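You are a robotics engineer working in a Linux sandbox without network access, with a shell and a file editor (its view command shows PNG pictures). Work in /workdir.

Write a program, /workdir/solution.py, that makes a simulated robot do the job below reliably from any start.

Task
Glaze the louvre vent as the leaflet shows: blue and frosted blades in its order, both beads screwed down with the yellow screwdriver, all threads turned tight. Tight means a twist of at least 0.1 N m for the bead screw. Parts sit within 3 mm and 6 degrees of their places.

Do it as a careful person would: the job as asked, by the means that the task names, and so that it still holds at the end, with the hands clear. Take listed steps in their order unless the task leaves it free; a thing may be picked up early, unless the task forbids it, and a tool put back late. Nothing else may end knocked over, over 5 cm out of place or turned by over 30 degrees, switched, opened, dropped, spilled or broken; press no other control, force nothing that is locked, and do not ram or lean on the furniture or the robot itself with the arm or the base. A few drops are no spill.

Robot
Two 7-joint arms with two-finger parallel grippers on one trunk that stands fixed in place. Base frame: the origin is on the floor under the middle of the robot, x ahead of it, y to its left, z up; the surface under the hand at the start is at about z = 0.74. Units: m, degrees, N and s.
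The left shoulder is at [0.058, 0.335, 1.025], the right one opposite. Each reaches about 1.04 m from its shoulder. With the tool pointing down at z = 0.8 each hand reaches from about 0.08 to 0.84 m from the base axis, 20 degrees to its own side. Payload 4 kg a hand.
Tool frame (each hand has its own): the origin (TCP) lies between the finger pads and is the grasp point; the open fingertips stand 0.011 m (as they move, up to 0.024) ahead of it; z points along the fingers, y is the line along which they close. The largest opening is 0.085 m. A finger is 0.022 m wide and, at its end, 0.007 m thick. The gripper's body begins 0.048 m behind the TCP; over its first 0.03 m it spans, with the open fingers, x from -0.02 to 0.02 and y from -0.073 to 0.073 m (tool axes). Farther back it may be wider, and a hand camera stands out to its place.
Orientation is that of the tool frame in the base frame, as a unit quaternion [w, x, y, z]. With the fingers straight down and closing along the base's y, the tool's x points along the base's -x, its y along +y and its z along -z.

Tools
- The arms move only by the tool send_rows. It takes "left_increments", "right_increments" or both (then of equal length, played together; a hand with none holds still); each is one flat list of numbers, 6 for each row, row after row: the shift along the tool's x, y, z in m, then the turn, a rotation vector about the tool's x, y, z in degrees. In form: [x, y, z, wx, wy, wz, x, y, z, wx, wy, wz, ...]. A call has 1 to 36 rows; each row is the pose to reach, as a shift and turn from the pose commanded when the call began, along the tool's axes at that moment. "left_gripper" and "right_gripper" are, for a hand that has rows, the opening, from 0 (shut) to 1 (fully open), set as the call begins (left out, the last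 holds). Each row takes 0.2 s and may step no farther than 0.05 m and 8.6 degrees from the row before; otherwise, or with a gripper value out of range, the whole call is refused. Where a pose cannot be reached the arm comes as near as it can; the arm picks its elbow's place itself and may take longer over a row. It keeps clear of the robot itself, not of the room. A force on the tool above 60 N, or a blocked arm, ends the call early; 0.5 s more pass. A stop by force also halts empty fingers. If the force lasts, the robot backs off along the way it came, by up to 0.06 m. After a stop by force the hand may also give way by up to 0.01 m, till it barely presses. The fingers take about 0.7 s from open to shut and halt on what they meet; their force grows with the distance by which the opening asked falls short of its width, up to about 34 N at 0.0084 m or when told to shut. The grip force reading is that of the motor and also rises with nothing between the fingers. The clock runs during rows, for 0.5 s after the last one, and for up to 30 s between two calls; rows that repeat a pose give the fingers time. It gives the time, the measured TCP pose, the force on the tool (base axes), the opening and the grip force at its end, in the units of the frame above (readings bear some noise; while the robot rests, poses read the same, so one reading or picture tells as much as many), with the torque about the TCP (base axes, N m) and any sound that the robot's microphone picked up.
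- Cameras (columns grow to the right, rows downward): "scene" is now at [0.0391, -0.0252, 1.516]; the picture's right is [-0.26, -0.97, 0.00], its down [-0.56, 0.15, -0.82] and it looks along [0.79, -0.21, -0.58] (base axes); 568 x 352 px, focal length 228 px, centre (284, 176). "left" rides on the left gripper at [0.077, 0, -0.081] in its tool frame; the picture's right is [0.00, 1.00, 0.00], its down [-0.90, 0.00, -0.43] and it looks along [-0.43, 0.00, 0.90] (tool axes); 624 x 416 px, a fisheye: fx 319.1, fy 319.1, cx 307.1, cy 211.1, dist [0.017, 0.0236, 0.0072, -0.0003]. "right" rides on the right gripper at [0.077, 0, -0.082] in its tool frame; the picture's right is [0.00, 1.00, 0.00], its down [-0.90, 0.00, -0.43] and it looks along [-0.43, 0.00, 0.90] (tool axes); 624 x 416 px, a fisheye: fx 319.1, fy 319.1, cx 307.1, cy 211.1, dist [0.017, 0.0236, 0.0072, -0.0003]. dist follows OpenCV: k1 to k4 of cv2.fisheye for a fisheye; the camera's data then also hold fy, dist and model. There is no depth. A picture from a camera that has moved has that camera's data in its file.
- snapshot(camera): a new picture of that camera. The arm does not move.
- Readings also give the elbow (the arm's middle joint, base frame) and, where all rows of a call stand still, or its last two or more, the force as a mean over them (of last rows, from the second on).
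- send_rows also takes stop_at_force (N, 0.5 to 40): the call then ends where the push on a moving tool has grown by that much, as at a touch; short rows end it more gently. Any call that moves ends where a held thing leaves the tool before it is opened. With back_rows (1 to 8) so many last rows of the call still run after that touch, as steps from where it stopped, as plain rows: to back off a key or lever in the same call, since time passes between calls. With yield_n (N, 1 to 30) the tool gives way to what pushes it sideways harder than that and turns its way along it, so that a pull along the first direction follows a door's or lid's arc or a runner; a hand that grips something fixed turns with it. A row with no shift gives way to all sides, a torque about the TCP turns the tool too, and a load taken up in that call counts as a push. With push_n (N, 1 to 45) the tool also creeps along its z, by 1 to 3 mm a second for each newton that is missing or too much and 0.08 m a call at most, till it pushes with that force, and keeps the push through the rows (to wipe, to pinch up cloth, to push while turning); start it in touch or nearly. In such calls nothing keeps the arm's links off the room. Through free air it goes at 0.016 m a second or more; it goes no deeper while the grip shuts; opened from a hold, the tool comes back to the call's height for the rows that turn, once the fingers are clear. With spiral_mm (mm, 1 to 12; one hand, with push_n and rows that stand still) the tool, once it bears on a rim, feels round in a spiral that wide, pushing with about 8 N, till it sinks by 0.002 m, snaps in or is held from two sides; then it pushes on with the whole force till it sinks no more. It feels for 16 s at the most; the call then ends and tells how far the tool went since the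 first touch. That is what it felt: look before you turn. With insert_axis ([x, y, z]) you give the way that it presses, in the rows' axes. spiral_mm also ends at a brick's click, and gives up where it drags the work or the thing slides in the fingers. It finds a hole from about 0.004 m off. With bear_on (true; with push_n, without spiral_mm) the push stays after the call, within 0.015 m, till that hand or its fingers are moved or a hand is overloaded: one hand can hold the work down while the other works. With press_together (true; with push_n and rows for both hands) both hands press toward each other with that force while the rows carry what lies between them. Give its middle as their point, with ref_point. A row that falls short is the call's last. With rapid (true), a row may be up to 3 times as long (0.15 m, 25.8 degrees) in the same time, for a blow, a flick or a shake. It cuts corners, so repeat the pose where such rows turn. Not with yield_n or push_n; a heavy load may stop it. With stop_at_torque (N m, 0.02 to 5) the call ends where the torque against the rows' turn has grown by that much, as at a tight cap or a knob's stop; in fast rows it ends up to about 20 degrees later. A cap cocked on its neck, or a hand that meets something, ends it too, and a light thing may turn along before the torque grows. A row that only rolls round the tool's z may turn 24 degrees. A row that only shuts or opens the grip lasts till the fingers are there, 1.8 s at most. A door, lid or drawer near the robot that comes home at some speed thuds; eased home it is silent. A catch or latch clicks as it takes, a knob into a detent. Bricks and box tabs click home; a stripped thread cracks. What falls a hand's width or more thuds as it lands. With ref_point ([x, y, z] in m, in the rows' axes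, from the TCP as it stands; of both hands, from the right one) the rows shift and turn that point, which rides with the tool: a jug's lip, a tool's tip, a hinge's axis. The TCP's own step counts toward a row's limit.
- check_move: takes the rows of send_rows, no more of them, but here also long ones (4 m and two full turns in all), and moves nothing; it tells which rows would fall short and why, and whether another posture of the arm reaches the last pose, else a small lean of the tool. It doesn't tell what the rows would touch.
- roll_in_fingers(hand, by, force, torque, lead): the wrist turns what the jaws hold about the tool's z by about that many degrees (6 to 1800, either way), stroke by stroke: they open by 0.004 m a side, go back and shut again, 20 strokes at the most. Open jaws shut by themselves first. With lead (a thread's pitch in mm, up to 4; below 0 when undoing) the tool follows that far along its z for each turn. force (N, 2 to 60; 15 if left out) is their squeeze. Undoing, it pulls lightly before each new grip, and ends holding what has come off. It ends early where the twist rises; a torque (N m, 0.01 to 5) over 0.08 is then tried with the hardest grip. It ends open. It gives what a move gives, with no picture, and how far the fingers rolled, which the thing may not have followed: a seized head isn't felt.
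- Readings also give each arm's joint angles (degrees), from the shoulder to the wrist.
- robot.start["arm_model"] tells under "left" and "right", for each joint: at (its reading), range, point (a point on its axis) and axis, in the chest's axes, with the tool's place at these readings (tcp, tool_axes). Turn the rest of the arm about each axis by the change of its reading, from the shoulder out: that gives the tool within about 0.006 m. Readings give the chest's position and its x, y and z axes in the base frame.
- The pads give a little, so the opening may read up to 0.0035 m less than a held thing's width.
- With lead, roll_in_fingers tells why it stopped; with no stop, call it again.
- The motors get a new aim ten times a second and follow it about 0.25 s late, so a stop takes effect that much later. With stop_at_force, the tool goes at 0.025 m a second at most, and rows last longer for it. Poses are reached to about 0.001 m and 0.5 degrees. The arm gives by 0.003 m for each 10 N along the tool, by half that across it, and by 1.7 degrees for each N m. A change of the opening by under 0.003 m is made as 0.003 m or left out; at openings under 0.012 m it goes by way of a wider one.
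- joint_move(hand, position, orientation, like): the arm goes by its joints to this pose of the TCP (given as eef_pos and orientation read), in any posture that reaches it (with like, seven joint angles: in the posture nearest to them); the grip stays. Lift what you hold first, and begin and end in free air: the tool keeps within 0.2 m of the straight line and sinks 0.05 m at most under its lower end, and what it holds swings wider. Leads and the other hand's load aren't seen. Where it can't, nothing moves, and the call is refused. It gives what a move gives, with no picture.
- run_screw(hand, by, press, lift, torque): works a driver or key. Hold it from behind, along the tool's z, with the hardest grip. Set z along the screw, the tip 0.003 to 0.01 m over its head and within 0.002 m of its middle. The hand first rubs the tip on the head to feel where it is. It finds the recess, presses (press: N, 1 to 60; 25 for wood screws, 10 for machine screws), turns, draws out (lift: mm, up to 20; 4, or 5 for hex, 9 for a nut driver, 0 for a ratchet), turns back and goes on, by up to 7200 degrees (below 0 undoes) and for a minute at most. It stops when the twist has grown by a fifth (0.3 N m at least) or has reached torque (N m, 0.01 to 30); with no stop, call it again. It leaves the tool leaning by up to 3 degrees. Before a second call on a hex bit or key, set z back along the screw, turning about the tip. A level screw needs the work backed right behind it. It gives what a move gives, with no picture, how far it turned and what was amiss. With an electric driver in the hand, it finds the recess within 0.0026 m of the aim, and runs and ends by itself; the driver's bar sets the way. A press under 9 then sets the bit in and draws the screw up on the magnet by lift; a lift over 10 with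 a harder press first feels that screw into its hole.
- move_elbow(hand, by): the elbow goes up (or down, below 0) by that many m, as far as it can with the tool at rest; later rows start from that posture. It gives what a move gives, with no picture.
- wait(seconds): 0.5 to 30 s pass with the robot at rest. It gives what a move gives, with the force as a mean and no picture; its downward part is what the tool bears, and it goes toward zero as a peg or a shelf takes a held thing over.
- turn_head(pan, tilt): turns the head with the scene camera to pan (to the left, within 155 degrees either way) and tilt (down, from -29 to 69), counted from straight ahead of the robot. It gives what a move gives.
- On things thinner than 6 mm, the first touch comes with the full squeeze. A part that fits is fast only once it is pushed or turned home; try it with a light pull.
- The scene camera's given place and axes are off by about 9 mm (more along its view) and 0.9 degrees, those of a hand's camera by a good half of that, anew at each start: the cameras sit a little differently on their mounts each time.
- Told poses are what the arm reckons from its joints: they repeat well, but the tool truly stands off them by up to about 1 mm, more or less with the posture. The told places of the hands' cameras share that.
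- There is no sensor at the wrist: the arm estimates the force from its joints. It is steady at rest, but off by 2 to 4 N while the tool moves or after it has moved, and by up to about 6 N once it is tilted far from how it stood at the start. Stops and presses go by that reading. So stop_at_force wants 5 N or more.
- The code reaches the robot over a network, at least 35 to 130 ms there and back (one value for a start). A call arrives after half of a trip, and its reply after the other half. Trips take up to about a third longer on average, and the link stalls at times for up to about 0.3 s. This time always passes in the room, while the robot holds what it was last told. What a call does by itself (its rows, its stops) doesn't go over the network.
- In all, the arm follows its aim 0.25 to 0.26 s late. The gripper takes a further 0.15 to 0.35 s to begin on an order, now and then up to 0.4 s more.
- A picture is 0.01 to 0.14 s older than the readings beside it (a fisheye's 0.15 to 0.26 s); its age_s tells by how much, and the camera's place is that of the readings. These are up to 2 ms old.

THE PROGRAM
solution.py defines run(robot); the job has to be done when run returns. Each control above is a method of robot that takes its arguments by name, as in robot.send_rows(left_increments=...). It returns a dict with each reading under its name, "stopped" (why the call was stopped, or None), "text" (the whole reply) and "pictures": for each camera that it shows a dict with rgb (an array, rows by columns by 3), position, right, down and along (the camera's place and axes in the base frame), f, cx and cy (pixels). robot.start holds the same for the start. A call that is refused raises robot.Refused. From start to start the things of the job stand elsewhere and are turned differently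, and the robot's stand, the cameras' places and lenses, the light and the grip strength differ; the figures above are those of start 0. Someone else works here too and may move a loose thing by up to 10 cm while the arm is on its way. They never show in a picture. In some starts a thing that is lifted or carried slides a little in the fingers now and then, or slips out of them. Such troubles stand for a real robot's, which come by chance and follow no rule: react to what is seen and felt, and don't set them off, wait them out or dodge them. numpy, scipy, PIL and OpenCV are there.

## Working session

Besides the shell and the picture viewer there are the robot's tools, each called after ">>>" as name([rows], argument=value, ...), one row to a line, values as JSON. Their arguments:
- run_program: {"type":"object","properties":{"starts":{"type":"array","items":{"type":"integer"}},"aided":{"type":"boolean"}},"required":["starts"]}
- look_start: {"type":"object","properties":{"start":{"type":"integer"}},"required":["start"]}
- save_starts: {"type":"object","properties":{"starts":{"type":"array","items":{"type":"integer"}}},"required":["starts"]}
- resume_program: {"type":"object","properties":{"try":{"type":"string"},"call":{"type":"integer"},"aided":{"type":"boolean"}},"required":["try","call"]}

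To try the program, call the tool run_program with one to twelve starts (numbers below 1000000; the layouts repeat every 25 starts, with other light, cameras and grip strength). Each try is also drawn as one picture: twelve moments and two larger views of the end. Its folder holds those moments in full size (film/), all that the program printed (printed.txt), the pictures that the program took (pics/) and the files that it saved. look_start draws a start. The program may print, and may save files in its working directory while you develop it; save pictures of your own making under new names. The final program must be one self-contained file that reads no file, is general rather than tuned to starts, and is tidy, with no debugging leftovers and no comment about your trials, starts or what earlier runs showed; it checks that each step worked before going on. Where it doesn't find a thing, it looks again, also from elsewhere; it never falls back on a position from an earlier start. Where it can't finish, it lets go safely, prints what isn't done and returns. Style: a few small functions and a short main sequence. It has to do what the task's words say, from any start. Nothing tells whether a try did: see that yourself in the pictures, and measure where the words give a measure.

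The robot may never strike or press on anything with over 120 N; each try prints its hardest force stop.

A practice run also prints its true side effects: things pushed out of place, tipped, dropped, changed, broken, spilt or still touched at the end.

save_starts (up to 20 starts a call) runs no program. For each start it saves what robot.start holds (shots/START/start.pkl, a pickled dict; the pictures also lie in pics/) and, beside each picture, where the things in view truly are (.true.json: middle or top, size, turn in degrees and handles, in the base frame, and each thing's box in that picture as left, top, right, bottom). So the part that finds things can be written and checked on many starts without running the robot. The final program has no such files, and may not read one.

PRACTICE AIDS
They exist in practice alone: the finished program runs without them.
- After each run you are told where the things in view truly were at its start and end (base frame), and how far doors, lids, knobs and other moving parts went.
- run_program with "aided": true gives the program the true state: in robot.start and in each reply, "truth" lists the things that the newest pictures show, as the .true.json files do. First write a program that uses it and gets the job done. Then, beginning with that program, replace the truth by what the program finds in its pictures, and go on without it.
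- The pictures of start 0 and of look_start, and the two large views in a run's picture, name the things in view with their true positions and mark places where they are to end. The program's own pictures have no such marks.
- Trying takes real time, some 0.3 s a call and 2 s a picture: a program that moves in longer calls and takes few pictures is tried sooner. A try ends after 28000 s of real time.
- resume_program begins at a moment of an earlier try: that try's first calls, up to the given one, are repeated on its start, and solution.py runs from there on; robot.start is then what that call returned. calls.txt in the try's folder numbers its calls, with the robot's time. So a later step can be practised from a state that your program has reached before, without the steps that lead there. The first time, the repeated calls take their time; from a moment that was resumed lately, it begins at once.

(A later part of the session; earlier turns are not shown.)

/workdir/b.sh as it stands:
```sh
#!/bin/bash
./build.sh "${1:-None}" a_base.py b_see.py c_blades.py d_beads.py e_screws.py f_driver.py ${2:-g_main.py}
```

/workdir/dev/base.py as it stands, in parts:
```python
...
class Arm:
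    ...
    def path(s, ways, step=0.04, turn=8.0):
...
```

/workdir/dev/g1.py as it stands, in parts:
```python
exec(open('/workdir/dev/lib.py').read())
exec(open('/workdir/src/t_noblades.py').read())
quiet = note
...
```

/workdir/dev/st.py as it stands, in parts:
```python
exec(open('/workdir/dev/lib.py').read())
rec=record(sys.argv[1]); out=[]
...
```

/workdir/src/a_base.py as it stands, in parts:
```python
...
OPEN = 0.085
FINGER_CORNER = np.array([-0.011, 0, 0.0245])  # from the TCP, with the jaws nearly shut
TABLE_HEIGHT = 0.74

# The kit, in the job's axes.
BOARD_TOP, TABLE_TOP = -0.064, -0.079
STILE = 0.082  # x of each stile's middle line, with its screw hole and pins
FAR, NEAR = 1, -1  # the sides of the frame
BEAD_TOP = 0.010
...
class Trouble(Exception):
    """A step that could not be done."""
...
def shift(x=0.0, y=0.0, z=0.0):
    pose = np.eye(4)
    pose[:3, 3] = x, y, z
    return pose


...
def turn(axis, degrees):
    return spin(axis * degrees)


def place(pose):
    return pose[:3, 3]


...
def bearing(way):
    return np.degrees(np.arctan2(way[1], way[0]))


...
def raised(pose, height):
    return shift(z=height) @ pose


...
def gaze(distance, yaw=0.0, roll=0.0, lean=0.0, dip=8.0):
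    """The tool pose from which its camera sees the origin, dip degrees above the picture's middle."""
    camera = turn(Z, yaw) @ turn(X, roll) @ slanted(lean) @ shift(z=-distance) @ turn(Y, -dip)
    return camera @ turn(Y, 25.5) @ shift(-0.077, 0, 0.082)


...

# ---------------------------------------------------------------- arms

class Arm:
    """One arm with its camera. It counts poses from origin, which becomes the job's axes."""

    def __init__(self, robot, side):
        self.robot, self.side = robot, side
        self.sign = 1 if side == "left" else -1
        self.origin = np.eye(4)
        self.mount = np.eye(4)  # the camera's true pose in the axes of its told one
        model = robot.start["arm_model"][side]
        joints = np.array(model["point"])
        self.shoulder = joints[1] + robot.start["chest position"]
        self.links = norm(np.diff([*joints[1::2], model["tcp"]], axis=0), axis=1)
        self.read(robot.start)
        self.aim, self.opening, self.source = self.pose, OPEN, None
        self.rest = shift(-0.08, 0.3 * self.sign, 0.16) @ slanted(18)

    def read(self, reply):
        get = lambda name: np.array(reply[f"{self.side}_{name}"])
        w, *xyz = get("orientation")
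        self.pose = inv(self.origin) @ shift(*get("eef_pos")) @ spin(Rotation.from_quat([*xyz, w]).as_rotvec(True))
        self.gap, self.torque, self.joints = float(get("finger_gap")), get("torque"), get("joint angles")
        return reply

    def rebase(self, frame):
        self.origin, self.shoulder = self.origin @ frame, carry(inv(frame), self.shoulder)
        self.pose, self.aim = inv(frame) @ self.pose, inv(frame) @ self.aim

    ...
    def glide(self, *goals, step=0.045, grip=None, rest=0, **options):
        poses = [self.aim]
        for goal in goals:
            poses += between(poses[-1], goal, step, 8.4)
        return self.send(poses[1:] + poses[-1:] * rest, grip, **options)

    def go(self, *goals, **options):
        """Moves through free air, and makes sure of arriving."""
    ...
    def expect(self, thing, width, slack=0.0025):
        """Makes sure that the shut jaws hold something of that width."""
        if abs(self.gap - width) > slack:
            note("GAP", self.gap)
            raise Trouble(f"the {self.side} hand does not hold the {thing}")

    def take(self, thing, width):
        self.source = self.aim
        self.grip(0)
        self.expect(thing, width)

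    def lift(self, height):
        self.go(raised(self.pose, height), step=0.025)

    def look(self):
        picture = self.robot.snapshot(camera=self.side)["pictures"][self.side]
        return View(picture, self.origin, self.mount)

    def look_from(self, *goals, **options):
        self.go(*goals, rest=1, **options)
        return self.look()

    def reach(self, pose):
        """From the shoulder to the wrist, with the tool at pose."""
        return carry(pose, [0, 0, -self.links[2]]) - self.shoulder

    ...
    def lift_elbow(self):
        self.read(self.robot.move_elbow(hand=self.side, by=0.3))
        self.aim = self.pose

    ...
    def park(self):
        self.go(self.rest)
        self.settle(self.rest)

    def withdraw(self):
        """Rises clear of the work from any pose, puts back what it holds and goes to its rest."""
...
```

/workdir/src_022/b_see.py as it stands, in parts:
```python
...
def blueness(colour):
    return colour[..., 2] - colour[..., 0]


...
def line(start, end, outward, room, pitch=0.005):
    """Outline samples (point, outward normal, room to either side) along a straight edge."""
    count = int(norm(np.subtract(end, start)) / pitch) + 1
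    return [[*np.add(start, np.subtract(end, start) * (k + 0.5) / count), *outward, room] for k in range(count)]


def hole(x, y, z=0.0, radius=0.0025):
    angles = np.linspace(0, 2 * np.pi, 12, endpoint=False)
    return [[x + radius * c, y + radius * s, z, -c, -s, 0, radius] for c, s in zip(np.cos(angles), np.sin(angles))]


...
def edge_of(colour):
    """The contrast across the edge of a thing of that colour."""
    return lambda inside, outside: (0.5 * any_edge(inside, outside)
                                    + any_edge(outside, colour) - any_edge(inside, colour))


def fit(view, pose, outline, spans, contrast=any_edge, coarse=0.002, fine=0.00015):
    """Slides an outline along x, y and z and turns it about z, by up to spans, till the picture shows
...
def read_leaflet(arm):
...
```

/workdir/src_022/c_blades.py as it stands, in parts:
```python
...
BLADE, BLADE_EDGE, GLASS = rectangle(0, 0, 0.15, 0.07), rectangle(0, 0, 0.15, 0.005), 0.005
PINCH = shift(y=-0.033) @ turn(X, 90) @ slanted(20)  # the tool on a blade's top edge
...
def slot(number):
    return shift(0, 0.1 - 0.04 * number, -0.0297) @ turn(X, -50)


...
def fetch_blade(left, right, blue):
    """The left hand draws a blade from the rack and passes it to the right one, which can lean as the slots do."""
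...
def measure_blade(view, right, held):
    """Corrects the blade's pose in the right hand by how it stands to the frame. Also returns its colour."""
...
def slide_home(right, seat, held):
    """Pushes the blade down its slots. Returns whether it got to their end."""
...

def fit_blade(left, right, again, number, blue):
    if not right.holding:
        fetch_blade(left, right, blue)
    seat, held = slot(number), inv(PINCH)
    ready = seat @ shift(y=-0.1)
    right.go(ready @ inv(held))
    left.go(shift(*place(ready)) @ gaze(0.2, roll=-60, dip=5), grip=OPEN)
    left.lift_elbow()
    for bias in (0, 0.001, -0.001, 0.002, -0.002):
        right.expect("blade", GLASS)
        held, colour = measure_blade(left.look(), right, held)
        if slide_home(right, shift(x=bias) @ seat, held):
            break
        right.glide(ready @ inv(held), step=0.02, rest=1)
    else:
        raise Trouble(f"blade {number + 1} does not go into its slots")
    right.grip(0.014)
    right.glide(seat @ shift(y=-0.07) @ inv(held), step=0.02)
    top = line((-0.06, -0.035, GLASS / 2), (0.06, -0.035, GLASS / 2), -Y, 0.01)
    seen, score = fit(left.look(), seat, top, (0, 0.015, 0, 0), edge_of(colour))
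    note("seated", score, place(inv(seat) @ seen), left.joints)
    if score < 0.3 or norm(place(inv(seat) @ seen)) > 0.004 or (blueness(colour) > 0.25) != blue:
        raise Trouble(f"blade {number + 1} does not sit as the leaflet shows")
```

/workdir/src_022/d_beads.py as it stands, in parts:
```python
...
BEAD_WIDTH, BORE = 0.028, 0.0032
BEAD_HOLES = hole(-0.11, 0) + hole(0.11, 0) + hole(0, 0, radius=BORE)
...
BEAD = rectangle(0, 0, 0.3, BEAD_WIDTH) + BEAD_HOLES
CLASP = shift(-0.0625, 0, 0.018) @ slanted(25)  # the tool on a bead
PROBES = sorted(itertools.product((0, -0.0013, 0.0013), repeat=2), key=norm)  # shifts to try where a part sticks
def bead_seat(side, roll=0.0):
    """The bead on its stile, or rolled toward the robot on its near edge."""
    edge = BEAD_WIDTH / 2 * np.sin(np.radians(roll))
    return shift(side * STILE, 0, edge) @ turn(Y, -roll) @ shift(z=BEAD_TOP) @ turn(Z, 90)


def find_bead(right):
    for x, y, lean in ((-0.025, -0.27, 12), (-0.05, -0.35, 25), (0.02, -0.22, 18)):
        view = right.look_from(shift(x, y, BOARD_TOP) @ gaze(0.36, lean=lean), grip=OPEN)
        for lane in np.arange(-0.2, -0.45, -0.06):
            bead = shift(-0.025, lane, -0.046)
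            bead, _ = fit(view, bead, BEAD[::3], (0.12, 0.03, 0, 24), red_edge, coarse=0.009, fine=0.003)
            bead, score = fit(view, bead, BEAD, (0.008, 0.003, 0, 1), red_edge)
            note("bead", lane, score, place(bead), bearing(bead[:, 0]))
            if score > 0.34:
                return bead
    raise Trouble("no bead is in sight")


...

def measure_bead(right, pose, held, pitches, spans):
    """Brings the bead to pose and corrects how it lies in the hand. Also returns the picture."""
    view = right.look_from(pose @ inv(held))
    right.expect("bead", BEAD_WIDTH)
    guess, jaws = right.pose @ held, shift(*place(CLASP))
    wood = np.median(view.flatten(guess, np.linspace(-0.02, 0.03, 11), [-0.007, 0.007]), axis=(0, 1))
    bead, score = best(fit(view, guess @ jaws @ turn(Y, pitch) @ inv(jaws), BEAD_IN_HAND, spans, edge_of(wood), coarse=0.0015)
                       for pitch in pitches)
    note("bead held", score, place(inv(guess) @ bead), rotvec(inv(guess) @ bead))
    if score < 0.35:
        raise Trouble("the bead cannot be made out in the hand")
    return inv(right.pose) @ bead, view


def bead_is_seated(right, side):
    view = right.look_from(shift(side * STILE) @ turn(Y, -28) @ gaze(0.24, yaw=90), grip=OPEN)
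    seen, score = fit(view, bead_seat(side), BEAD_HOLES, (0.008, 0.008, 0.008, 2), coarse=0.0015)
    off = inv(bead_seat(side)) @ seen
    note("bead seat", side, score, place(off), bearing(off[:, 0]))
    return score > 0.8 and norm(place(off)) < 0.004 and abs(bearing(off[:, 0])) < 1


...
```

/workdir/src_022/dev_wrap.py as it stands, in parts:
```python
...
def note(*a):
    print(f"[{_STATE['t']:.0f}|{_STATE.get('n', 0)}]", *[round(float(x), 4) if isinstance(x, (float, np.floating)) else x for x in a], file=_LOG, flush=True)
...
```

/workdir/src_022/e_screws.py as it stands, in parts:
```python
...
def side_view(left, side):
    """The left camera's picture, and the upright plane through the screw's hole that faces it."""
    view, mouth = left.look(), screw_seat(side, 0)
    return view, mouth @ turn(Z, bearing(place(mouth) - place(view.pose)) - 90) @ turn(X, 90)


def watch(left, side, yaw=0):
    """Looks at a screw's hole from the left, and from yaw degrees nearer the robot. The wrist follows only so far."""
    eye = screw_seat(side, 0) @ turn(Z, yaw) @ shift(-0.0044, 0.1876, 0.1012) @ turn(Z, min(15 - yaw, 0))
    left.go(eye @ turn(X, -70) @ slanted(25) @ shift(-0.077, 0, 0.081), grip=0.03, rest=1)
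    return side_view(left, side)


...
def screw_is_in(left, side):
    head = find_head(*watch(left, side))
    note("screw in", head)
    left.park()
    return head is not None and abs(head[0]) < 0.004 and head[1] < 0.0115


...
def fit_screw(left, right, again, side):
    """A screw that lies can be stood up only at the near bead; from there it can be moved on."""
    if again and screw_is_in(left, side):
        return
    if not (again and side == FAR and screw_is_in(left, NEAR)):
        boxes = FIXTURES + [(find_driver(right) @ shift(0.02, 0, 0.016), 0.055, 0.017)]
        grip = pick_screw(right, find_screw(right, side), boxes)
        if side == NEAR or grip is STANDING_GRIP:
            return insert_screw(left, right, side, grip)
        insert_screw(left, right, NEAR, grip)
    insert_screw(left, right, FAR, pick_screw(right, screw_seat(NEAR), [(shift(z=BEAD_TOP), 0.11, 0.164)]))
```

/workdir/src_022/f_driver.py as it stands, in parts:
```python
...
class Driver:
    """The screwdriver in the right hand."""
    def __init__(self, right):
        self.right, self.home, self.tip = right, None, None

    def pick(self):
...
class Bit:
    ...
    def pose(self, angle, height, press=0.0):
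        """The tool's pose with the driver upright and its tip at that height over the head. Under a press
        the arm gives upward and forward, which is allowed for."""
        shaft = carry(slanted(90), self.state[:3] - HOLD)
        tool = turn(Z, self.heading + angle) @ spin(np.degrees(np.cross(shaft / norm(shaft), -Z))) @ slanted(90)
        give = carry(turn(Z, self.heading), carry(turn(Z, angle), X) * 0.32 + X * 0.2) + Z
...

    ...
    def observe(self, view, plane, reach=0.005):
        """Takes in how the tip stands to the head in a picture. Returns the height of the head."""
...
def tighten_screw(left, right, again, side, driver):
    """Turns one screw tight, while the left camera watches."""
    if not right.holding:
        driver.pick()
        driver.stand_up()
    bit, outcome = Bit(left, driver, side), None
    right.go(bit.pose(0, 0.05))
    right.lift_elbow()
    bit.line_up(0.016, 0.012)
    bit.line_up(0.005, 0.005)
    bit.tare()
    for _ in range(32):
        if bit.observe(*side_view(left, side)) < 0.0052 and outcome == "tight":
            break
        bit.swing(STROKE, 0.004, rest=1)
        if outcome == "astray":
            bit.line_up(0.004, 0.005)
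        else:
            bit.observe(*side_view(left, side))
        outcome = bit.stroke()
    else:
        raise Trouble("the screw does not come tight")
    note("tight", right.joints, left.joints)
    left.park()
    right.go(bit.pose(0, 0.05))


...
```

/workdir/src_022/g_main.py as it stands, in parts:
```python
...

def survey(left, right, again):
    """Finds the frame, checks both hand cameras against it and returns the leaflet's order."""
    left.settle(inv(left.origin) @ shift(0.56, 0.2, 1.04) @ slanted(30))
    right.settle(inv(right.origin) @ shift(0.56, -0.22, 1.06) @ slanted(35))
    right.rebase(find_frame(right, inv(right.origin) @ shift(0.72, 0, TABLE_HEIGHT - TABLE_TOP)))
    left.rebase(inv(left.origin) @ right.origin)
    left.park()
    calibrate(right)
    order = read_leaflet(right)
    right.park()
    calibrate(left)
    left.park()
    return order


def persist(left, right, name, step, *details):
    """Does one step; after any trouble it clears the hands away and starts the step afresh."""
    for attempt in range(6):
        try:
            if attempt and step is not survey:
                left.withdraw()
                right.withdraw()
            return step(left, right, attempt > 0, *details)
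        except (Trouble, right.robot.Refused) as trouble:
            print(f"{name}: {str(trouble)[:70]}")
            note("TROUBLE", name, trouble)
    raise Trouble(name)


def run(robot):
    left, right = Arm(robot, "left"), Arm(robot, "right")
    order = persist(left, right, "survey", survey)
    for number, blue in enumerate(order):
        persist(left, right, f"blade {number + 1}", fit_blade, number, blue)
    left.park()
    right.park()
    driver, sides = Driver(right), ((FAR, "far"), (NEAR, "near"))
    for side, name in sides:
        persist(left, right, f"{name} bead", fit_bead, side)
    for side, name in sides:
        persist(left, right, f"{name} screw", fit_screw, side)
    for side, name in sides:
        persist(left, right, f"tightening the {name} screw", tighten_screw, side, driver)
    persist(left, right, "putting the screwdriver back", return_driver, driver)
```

```bash
cd /workdir; python - <<'E'
def sub(p,a,b):
    p='/workdir/src/'+p; s=open(p).read(); assert s.count(a)==1,(p,a,s.count(a)); open(p,'w').write(s.replace(a,b))
def cut(p,a,b,new):
    p='/workdir/src/'+p; s=open(p).read(); i=s.index(a); j=s.index(b,i) if b else len(s); open(p,'w').write(s[:i]+new+s[j:])
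sub('a_base.py','self.go(*goals, rest=1, **options)','self.go(*goals, rest=3, **options)')
sub('e_screws.py','grip=0.03, rest=1)','grip=0.03, rest=2)')
cut('c_blades.py','def fit_blade(',None,'''def blade_is_seated(view, seat, colour):
    top = line((-0.06, -0.035, GLASS / 2), (0.06, -0.035, GLASS / 2), -Y, 0.01)
    seen, score = fit(view, seat, top, (0, 0.015, 0, 0), edge_of(colour))
    note("seated", score, place(inv(seat) @ seen))
    return score > 0.3 and norm(place(inv(seat) @ seen)) < 0.004


def fit_blade(left, right, again, number, order):
    if not right.holding:
        fetch_blade(left, right, order[number])
    seat, held = slot(number), inv(PINCH)
    ready = seat @ shift(y=-0.1)
    right.go(ready @ inv(held))
    left.go(shift(*place(ready)) @ gaze(0.2, roll=-60, dip=5), grip=OPEN)
    left.lift_elbow()
    for bias in (0, 0.001, -0.001, 0.002, -0.002):
        right.expect("blade", GLASS)
        held, colour = measure_blade(left.look(), right, held)
        if (blueness(colour) > 0.35) != order[number]:
            raise Trouble("the blade in the hand has the wrong colour")
        if slide_home(right, shift(x=bias) @ seat, held):
            grasp = right.aim
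            right.grip(0.014)
            right.glide(seat @ shift(y=-0.07) @ inv(held), step=0.02)
            if blade_is_seated(left.look(), seat, colour):
                return
            right.glide(grasp, step=0.01, stop_at_force=8)
            right.grip(0)
        right.glide(ready @ inv(held), step=0.02, rest=2)
    raise Trouble("the blade does not go into its slots")


''')
cut('d_beads.py','def find_bead(','def measure_bead','''def easy_roll(right, tool_at):
    """The least roll at which the hand is within its reach."""
    return next((roll for roll in range(0, 30, 2) if norm(right.reach(raised(tool_at(roll), 0.02))) < 0.72), 30)


def bead_on_stile(right, side):
    """The pose of a bead that lies on that stile, or None; and whether it is down on its pins."""
    view = right.look_from(shift(side * STILE) @ turn(Y, -28) @ gaze(0.24, yaw=90), grip=OPEN)
    bead, score = fit(view, bead_seat(side), BEAD_HOLES, (0.024, 0.024, 0.009, 9), coarse=0.0015)
    off = inv(bead_seat(side)) @ bead
    note("bead seat", side, score, place(off), bearing(off[:, 0]))
    seated = score > 0.9 and norm(place(off)) < 0.0045 and abs(bearing(off[:, 0])) < 0.7
    return bead if score > 0.7 and bead[2, 3] > 0.006 else None, seated


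def find_bead(right):
    """Looks where the beads are laid out, then wider for one that lies askew."""
    for x, y, lean, yaw, span in ((-0.025, -0.27, 12, 0, 24), (-0.05, -0.35, 25, 30, 90), (0.02, -0.22, 18, 30, 90)):
        view = right.look_from(shift(x, y, BOARD_TOP) @ gaze(0.36, lean=lean), grip=OPEN)
        for lane in np.arange(-0.2, -0.5, -0.06):
            bead = shift(-0.025, lane, -0.046) @ turn(Z, yaw)
            bead, _ = fit(view, bead, BEAD[::3], (0.12, 0.03 + yaw / 500, 0, span), red_edge, coarse=0.009, fine=0.003)
            bead, score = fit(view, bead, BEAD, (0.008, 0.003, 0, 1), red_edge)
            note("bead", lane, score, place(bead), bearing(bead[:, 0]))
            if score > 0.34:
                return bead
    raise Trouble("no bead is in sight")


def pick_bead(right, bead):
    clasp = lambda roll: shift(z=-BEAD_TOP / 2) @ turn(X, -roll) @ shift(z=BEAD_TOP / 2) @ CLASP
    grip = clasp(easy_roll(right, lambda roll: bead @ clasp(roll)))
    view = right.look_from(bead @ grip @ inv(CLASP) @ raised(CLASP, 0.07), grip=0.045)
    bead, score = fit(view, bead, BEAD_HOLES, (0.008, 0.008, 0.012, 1.5), coarse=0.0015)
    note("bead near", score, place(bead), bearing(bead[:, 0]), right.joints)
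    if score < 0.7:
        raise Trouble("the bead is no longer where it was")
    right.go(raised(bead @ grip, 0.025))
    right.glide(bead @ grip, step=0.005, stop_at_force=8)
    right.take("bead", BEAD_WIDTH)
    right.lift(0.1 - bead[2, 3] * 0.7)


''')
cut('d_beads.py','def bead_is_seated(',None,'''def lower_bead(right, goal):
    """Sets the bead down on its pins, feeling round for them."""
    right.go(raised(goal, 0.025))
    for dx, dy in PROBES:
        right.go(shift(dx, dy, 0.014) @ goal, step=0.02)
        right.glide(shift(dx, dy, -0.003) @ goal, step=0.003, stop_at_force=6)
        note("bead down", place(right.pose) - place(goal), right.torque, right.joints)
        if right.pose[2, 3] < goal[2, 3] + 0.004:
            return
    raise Trouble("the bead does not go onto its pins")


def fit_bead(left, right, again, side):
    left.park()
    right.park()
    bead, seated = bead_on_stile(right, side) if again else (None, False)
    if seated:
        return
    pick_bead(right, find_bead(right) if bead is None else bead)
    over_frame = shift(-0.01, 0, 0.12) @ turn(Y, -20) @ turn(Z, 90)
    held, _ = measure_bead(right, over_frame, inv(CLASP), range(-9, 10), (0.015, 0.003, 0.005, 1.5))
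    roll = easy_roll(right, lambda roll: bead_seat(side, roll) @ inv(held))
    held, view = measure_bead(right, shift(-0.05 * side, 0, 0.03) @ bead_seat(side, roll), held, [0], (0.015, 0, 0, 0))
    holes = hole(-STILE, 0) + (hole(STILE, 0, BEAD_TOP, BORE) if side == NEAR else hole(STILE, 0))
    frame, score = fit(view, np.eye(4), holes, (0.005, 0.005, 0.004, 1.5), coarse=0.001)
    note("holes", roll, score, place(frame), bearing(frame[:, 0]))
    if score < 0.7:
        raise Trouble("the frame's holes cannot be made out")
    frame = raised(frame, -frame[2, 3])
    lower_bead(right, frame @ bead_seat(side, roll) @ inv(held))
    right.rebase(frame)
    right.grip(0.04)
    right.glide(right.aim @ shift(z=-0.04), step=0.02)
    if not bead_on_stile(right, side)[1]:
        raise Trouble("the bead does not lie on its pins")


''')
sub('e_screws.py','''    if again and screw_is_in(left, side):
        return
''','''    if again and screw_is_in(left, side):
        return
    right.park()
''')
sub('f_driver.py','self.right, self.home, self.tip = right, None, None','self.right, self.home, self.tip = right, None, None\n        self.proud = {}  # how high each screw\'s head stood before it was turned')
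sub('f_driver.py','''    for _ in range(32):
        if bit.observe(*side_view(left, side)) < 0.0052 and outcome == "tight":
            break
''','''    for _ in range(32):
        height = bit.observe(*side_view(left, side))
        if height < max(0.0052, driver.proud.setdefault(side, height) - 0.0017) and outcome == "tight":
            break
''')
sub('g_main.py','def survey(left, right, again):\n    """Finds the frame, checks both hand cameras against it and returns the leaflet\'s order."""','def survey(left, right, again, order):\n    """Finds the frame, checks both hand cameras against it and reads the leaflet\'s order."""')
sub('g_main.py','order = read_leaflet(right)','order[:] = read_leaflet(right)')
sub('g_main.py','    left.park()\n    return order\n','    left.park()\n')
cut('g_main.py','def persist(',None,'''def persist(left, right, name, step, *details):
    """Does one step; after any trouble it clears the hands away and starts the step afresh."""
    for attempt in range(6):
        try:
            if attempt and step is not survey:
                left.withdraw()
                right.withdraw()
            step(left, right, attempt > 0, *details)
            return True
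        except (Trouble, right.robot.Refused) as trouble:
            print(f"{name}: {str(trouble)[:70]}")
            note("TROUBLE", name, trouble)
    return False


def let_go(arm):
    """Puts down what the hand still holds and takes the hand away. A blade is laid on the table."""
    if arm.source is None:
        arm.source = shift(-0.03, -0.5, TABLE_TOP + 0.025) @ turn(X, -50) @ PINCH
    try:
        arm.withdraw()
    except (Trouble, arm.robot.Refused) as trouble:
        print(f"letting go: {trouble}")


def run(robot):
    left, right = Arm(robot, "left"), Arm(robot, "right")
    order, driver, sides = [], Driver(right), ((FAR, "far"), (NEAR, "near"))
    steps = [("reading the leaflet", survey, order),
             *((f"blade {number + 1}", fit_blade, number, order) for number in range(6)),
             *((f"{name} bead", fit_bead, side) for side, name in sides),
             *((f"{name} screw", fit_screw, side) for side, name in sides),
             *((f"tightening the {name} screw", tighten_screw, side, driver) for side, name in sides),
             ("putting the screwdriver back", return_driver, driver)]
    while steps and persist(left, right, *steps[0]):
        steps.pop(0)
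    if steps:
        let_go(left)
        let_go(right)
        print("Not done:", ", ".join(name for name, *_ in steps))


''')
E
cat dev/d2.py | head -50; ./b.sh
```

```text
exec(open('/workdir/dev/dry.py').read())
def look(s):
    d=Dummy(); d.pose=s.pose@shift(0.077,0,-0.082); return d
Arm.look=look
locate=lambda views,plane,parts,turns,*a,**k:(plane@turns[len(turns)//2],1)
find_head=lambda v,p:np.array([0,0.005,0])
_st=Bit.stroke
def stroke(s):
    _st(s); s.k=getattr(s,'k',0)+1; return [0,None,'astray','tight'][s.k]
Bit.stroke=stroke
fd=find_driver
def find_driver(right): fd(right); return shift(-0.047,-0.36,-0.049)
for n in map(int,sys.argv[1:]):
    r,left,right,by=setup(n); bx=board(n)[0]; print(n,board(n))
    left.park(); right.park(); r.log=[]
    S=[]
    for t in truth(n):
        if t['name']=='bead screw':
            c=np.array(t['centre'])-[bx+0.025,by,0.819]
            S.append(shift(*c[:2],c[2]-0.009)@STANDING if t['tilt']<30 else shift(*c[:2],TABLE_TOP)@turn(Z,180 if n!=22 else -140)@LYING)
    S.sort(key=lambda s:not stands(s))
    for side,s in zip((FAR,NEAR),S):
        r.tag=f'screw{side}'
        def find_screw(right,side):
            for x,y in ((-0.13,-0.13),(-0.11,-0.38)): right.go(shift(x,y,-0.056)@gaze(0.22,lean=8))
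            for roll in (-18,18): right.go(shift(*s[:2,3],-0.056)@gaze(0.21,roll=roll,lean=8))
            return s
        fit_screw(left,right,False,side)
    d=Driver(right)
    for side in (FAR,NEAR):
        r.tag=f'drive{side}'; tighten_screw(left,right,False,side,d)
    r.tag='back'; return_driver(left,right,False,d)
    r.report(by)
```

```bash
cd /workdir; python - <<'E'
def sub(p,a,b):
    p='/workdir/src/'+p; s=open(p).read(); assert s.count(a)==1,(p,a,s.count(a)); open(p,'w').write(s.replace(a,b))
sub('d_beads.py','right.lift(0.1 - bead[2, 3] * 0.7)','right.lift(0.085 - bead[2, 3])')
sub('d_beads.py','bead @ grip @ inv(CLASP) @ raised(CLASP, 0.07)','raised(bead @ grip, 0.07)')
sub('a_base.py','''        self.rest = shift(''','''        self.rebase(BENCH)
        self.rest = shift(''')
sub('a_base.py','TABLE_HEIGHT = 0.74\n','')
sub('a_base.py','''# ---------------------------------------------------------------- arms
''','''# ---------------------------------------------------------------- arms

BENCH = shift(0.72, 0, 0.74 - TABLE_TOP)  # where the search for the frame begins, in the base frame

''')
sub('g_main.py','inv(right.origin) @ shift(0.72, 0, TABLE_HEIGHT - TABLE_TOP)','inv(right.origin) @ BENCH')
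E
cat > dev/bd3.py <<'E'
# old-source replay to collect views, then new tests on them
import sys; sys.path.insert(0,'/workdir/dev')
src=open('/workdir/dev/lib.py').read()
old={}; exec(src.replace('/workdir/src/','/workdir/src_022/'),old)
old['note']=lambda *a:None; old['print']=lambda *a:None
views=[]; finds=[]
def wrap(f,store):
    def g(right,*a):
        look=right.look
        def l():
            v=look(); store.append((v,a)); return v
        right.look=l
        try: return f(right,*a)
        finally: del right.look
    return g
old['bead_is_seated']=wrap(old['bead_is_seated'],views); old['find_bead']=wrap(old['find_bead'],finds)
def stop(*a): raise old['Done']()
old['fit_screw']=stop
try: old['run'](old['Replay'](sys.argv[1]))
except (old['Done'],old['Trouble']): pass
exec(src)
class R:
    def __init__(s,v): s.v=list(v)
    def look_from(s,*a,**k): return s.v.pop(0)
for v,a in views[:4]:
    b,ok=bead_on_stile(R([v]),*a); print('   ->',b is not None,ok)
if len(finds)>4:
    t=time.time()
    try: find_bead(R([v for v,_ in finds[-3:]]))
    except Trouble as e: print(e,time.time()-t)
E
for s in 4 22 7 9; do python dev/bd3.py 022_start$s > /tmp/bd$s.txt 2>&1 & done; wait; cat /tmp/bd4.txt /tmp/bd22.txt /tmp/bd7.txt /tmp/bd9.txt | cut -c1-170
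```

```text
bead seat 1 0.9781 [ 0.0001 -0.0011  0.0011] -0.3298
   -> True True
bead seat -1 0.9855 [-0.0004 -0.0068  0.001 ] -4.1141
   -> True False
bead seat -1 0.9888 [-0.0003 -0.007   0.001 ] -4.2542
   -> True False
bead seat -1 0.9854 [-0.0002 -0.0075  0.0011] -4.2199
   -> True False
bead -0.2 0.2057 [-0.0425 -0.1635 -0.046 ] 19.6745
bead -0.26 0.1002 [-0.1319 -0.2923 -0.046 ] -29.4788
bead -0.32 0.1332 [-0.0184 -0.3505 -0.046 ] 10.2746
bead -0.38 0.2352 [-0.0196 -0.3982 -0.046 ] 0.3884
bead -0.44 0.1768 [-0.1469 -0.4037 -0.046 ] 7.7746
bead -0.2 0.4177 [ 0.0355 -0.0648 -0.046 ] 2.5845
bead seat 1 0.9809 [-0.0005  0.      0.0012] -0.1401
   -> True True
bead seat -1 0.9395 [-0.0004  0.0011 -0.0083] -0.3361
   -> False False
bead seat -1 0.9104 [-0.0008  0.0013 -0.0082] -0.1681
   -> False False
bead seat -1 0.9887 [ 0.0004 -0.0005  0.002 ] 0.084
   -> True True
bead seat 1 0.9696 [0.0017 0.0008 0.0028] -0.1401
   -> True True
bead seat -1 0.9032 [ 0.0007  0.0012 -0.0083] 0.0
   -> False False
bead seat -1 0.9729 [0.0006 0.0006 0.0012] -0.112
   -> True True
bead seat 1 0.9869 [-0.0004 -0.0005  0.001 ] -0.028
   -> True True
bead seat -1 0.9398 [-0.0002  0.0006 -0.0078] -0.1401
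   -> False False
bead seat -1 0.9715 [-0.0005  0.0003  0.0021] 0.028
   -> True True
```

```bash
cd /workdir; python - <<'E'
def sub(p,a,b):
    p='/workdir/src/'+p; s=open(p).read(); assert s.count(a)==1,(p,a,s.count(a)); open(p,'w').write(s.replace(a,b))
sub('d_beads.py','for x, y, lean, yaw, span in ((-0.025, -0.27, 12, 0, 24), (-0.05, -0.35, 25, 30, 90), (0.02, -0.22, 18, 30, 90)):','for x, y, lean, askew in ((-0.025, -0.27, 12, 24), (-0.05, -0.35, 25, 90), (0.02, -0.22, 18, 90)):')
sub('d_beads.py',' @ turn(Z, yaw)\n','\n')
sub('d_beads.py','(0.12, 0.03 + yaw / 500, 0, span)','(0.12, 0.03, 0, askew)')
sub('d_beads.py','''            if score > 0.34:
                return bead
''','''            if score > 0.34:
                return bead @ turn(Z, 180 * (bearing(bead[:, 0]) < -60))
''')
E
python dev/bd3.py 022_start4 | tail -16 | cut -c1-100; grep -h "bead -0" runs/022*/notes.txt | awk '$4>0.3{printf "%.2f ", $4}'; ./b.sh
```

```text
bead -0.2 0.2057 [-0.0425 -0.1635 -0.046 ] 19.6745
bead -0.26 0.1002 [-0.1319 -0.2923 -0.046 ] -29.4788
bead -0.32 0.1332 [-0.0184 -0.3505 -0.046 ] 10.2746
bead -0.38 0.2352 [-0.0196 -0.3982 -0.046 ] 0.3884
bead -0.44 0.1768 [-0.1469 -0.4037 -0.046 ] 7.7746
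bead -0.2 0.3117 [ 0.0653 -0.1933 -0.046 ] 87.5843
bead -0.26 0.2589 [ 0.0475 -0.237  -0.046 ] 80.3813
bead -0.32 0.1228 [-0.11   -0.2902 -0.046 ] -58.9851
bead -0.38 0.2705 [-0.0389 -0.4026 -0.046 ] 0.1395
bead -0.44 0.1713 [-0.1375 -0.4196 -0.046 ] 41.2804
bead -0.2 0.2282 [-0.0405 -0.167  -0.046 ] 18.1001
bead -0.26 0.292 [ 0.0684 -0.2595 -0.046 ] 91.9999
bead -0.32 0.1856 [-0.0337 -0.3379 -0.046 ] -2.525
bead -0.38 0.2423 [-0.0194 -0.3958 -0.046 ] 0.0265
bead -0.44 0.2044 [-0.1569 -0.4258 -0.046 ] 37.2838
no bead is in sight 2.5335071086883545
0.47 0.47 0.48 0.45 0.43 0.47 0.42 0.48 0.40 0.42 0.42 0.47 0.51 0.51 0.46 0.51 0.43 0.48 0.47 0.46 0.51 0.47 
```

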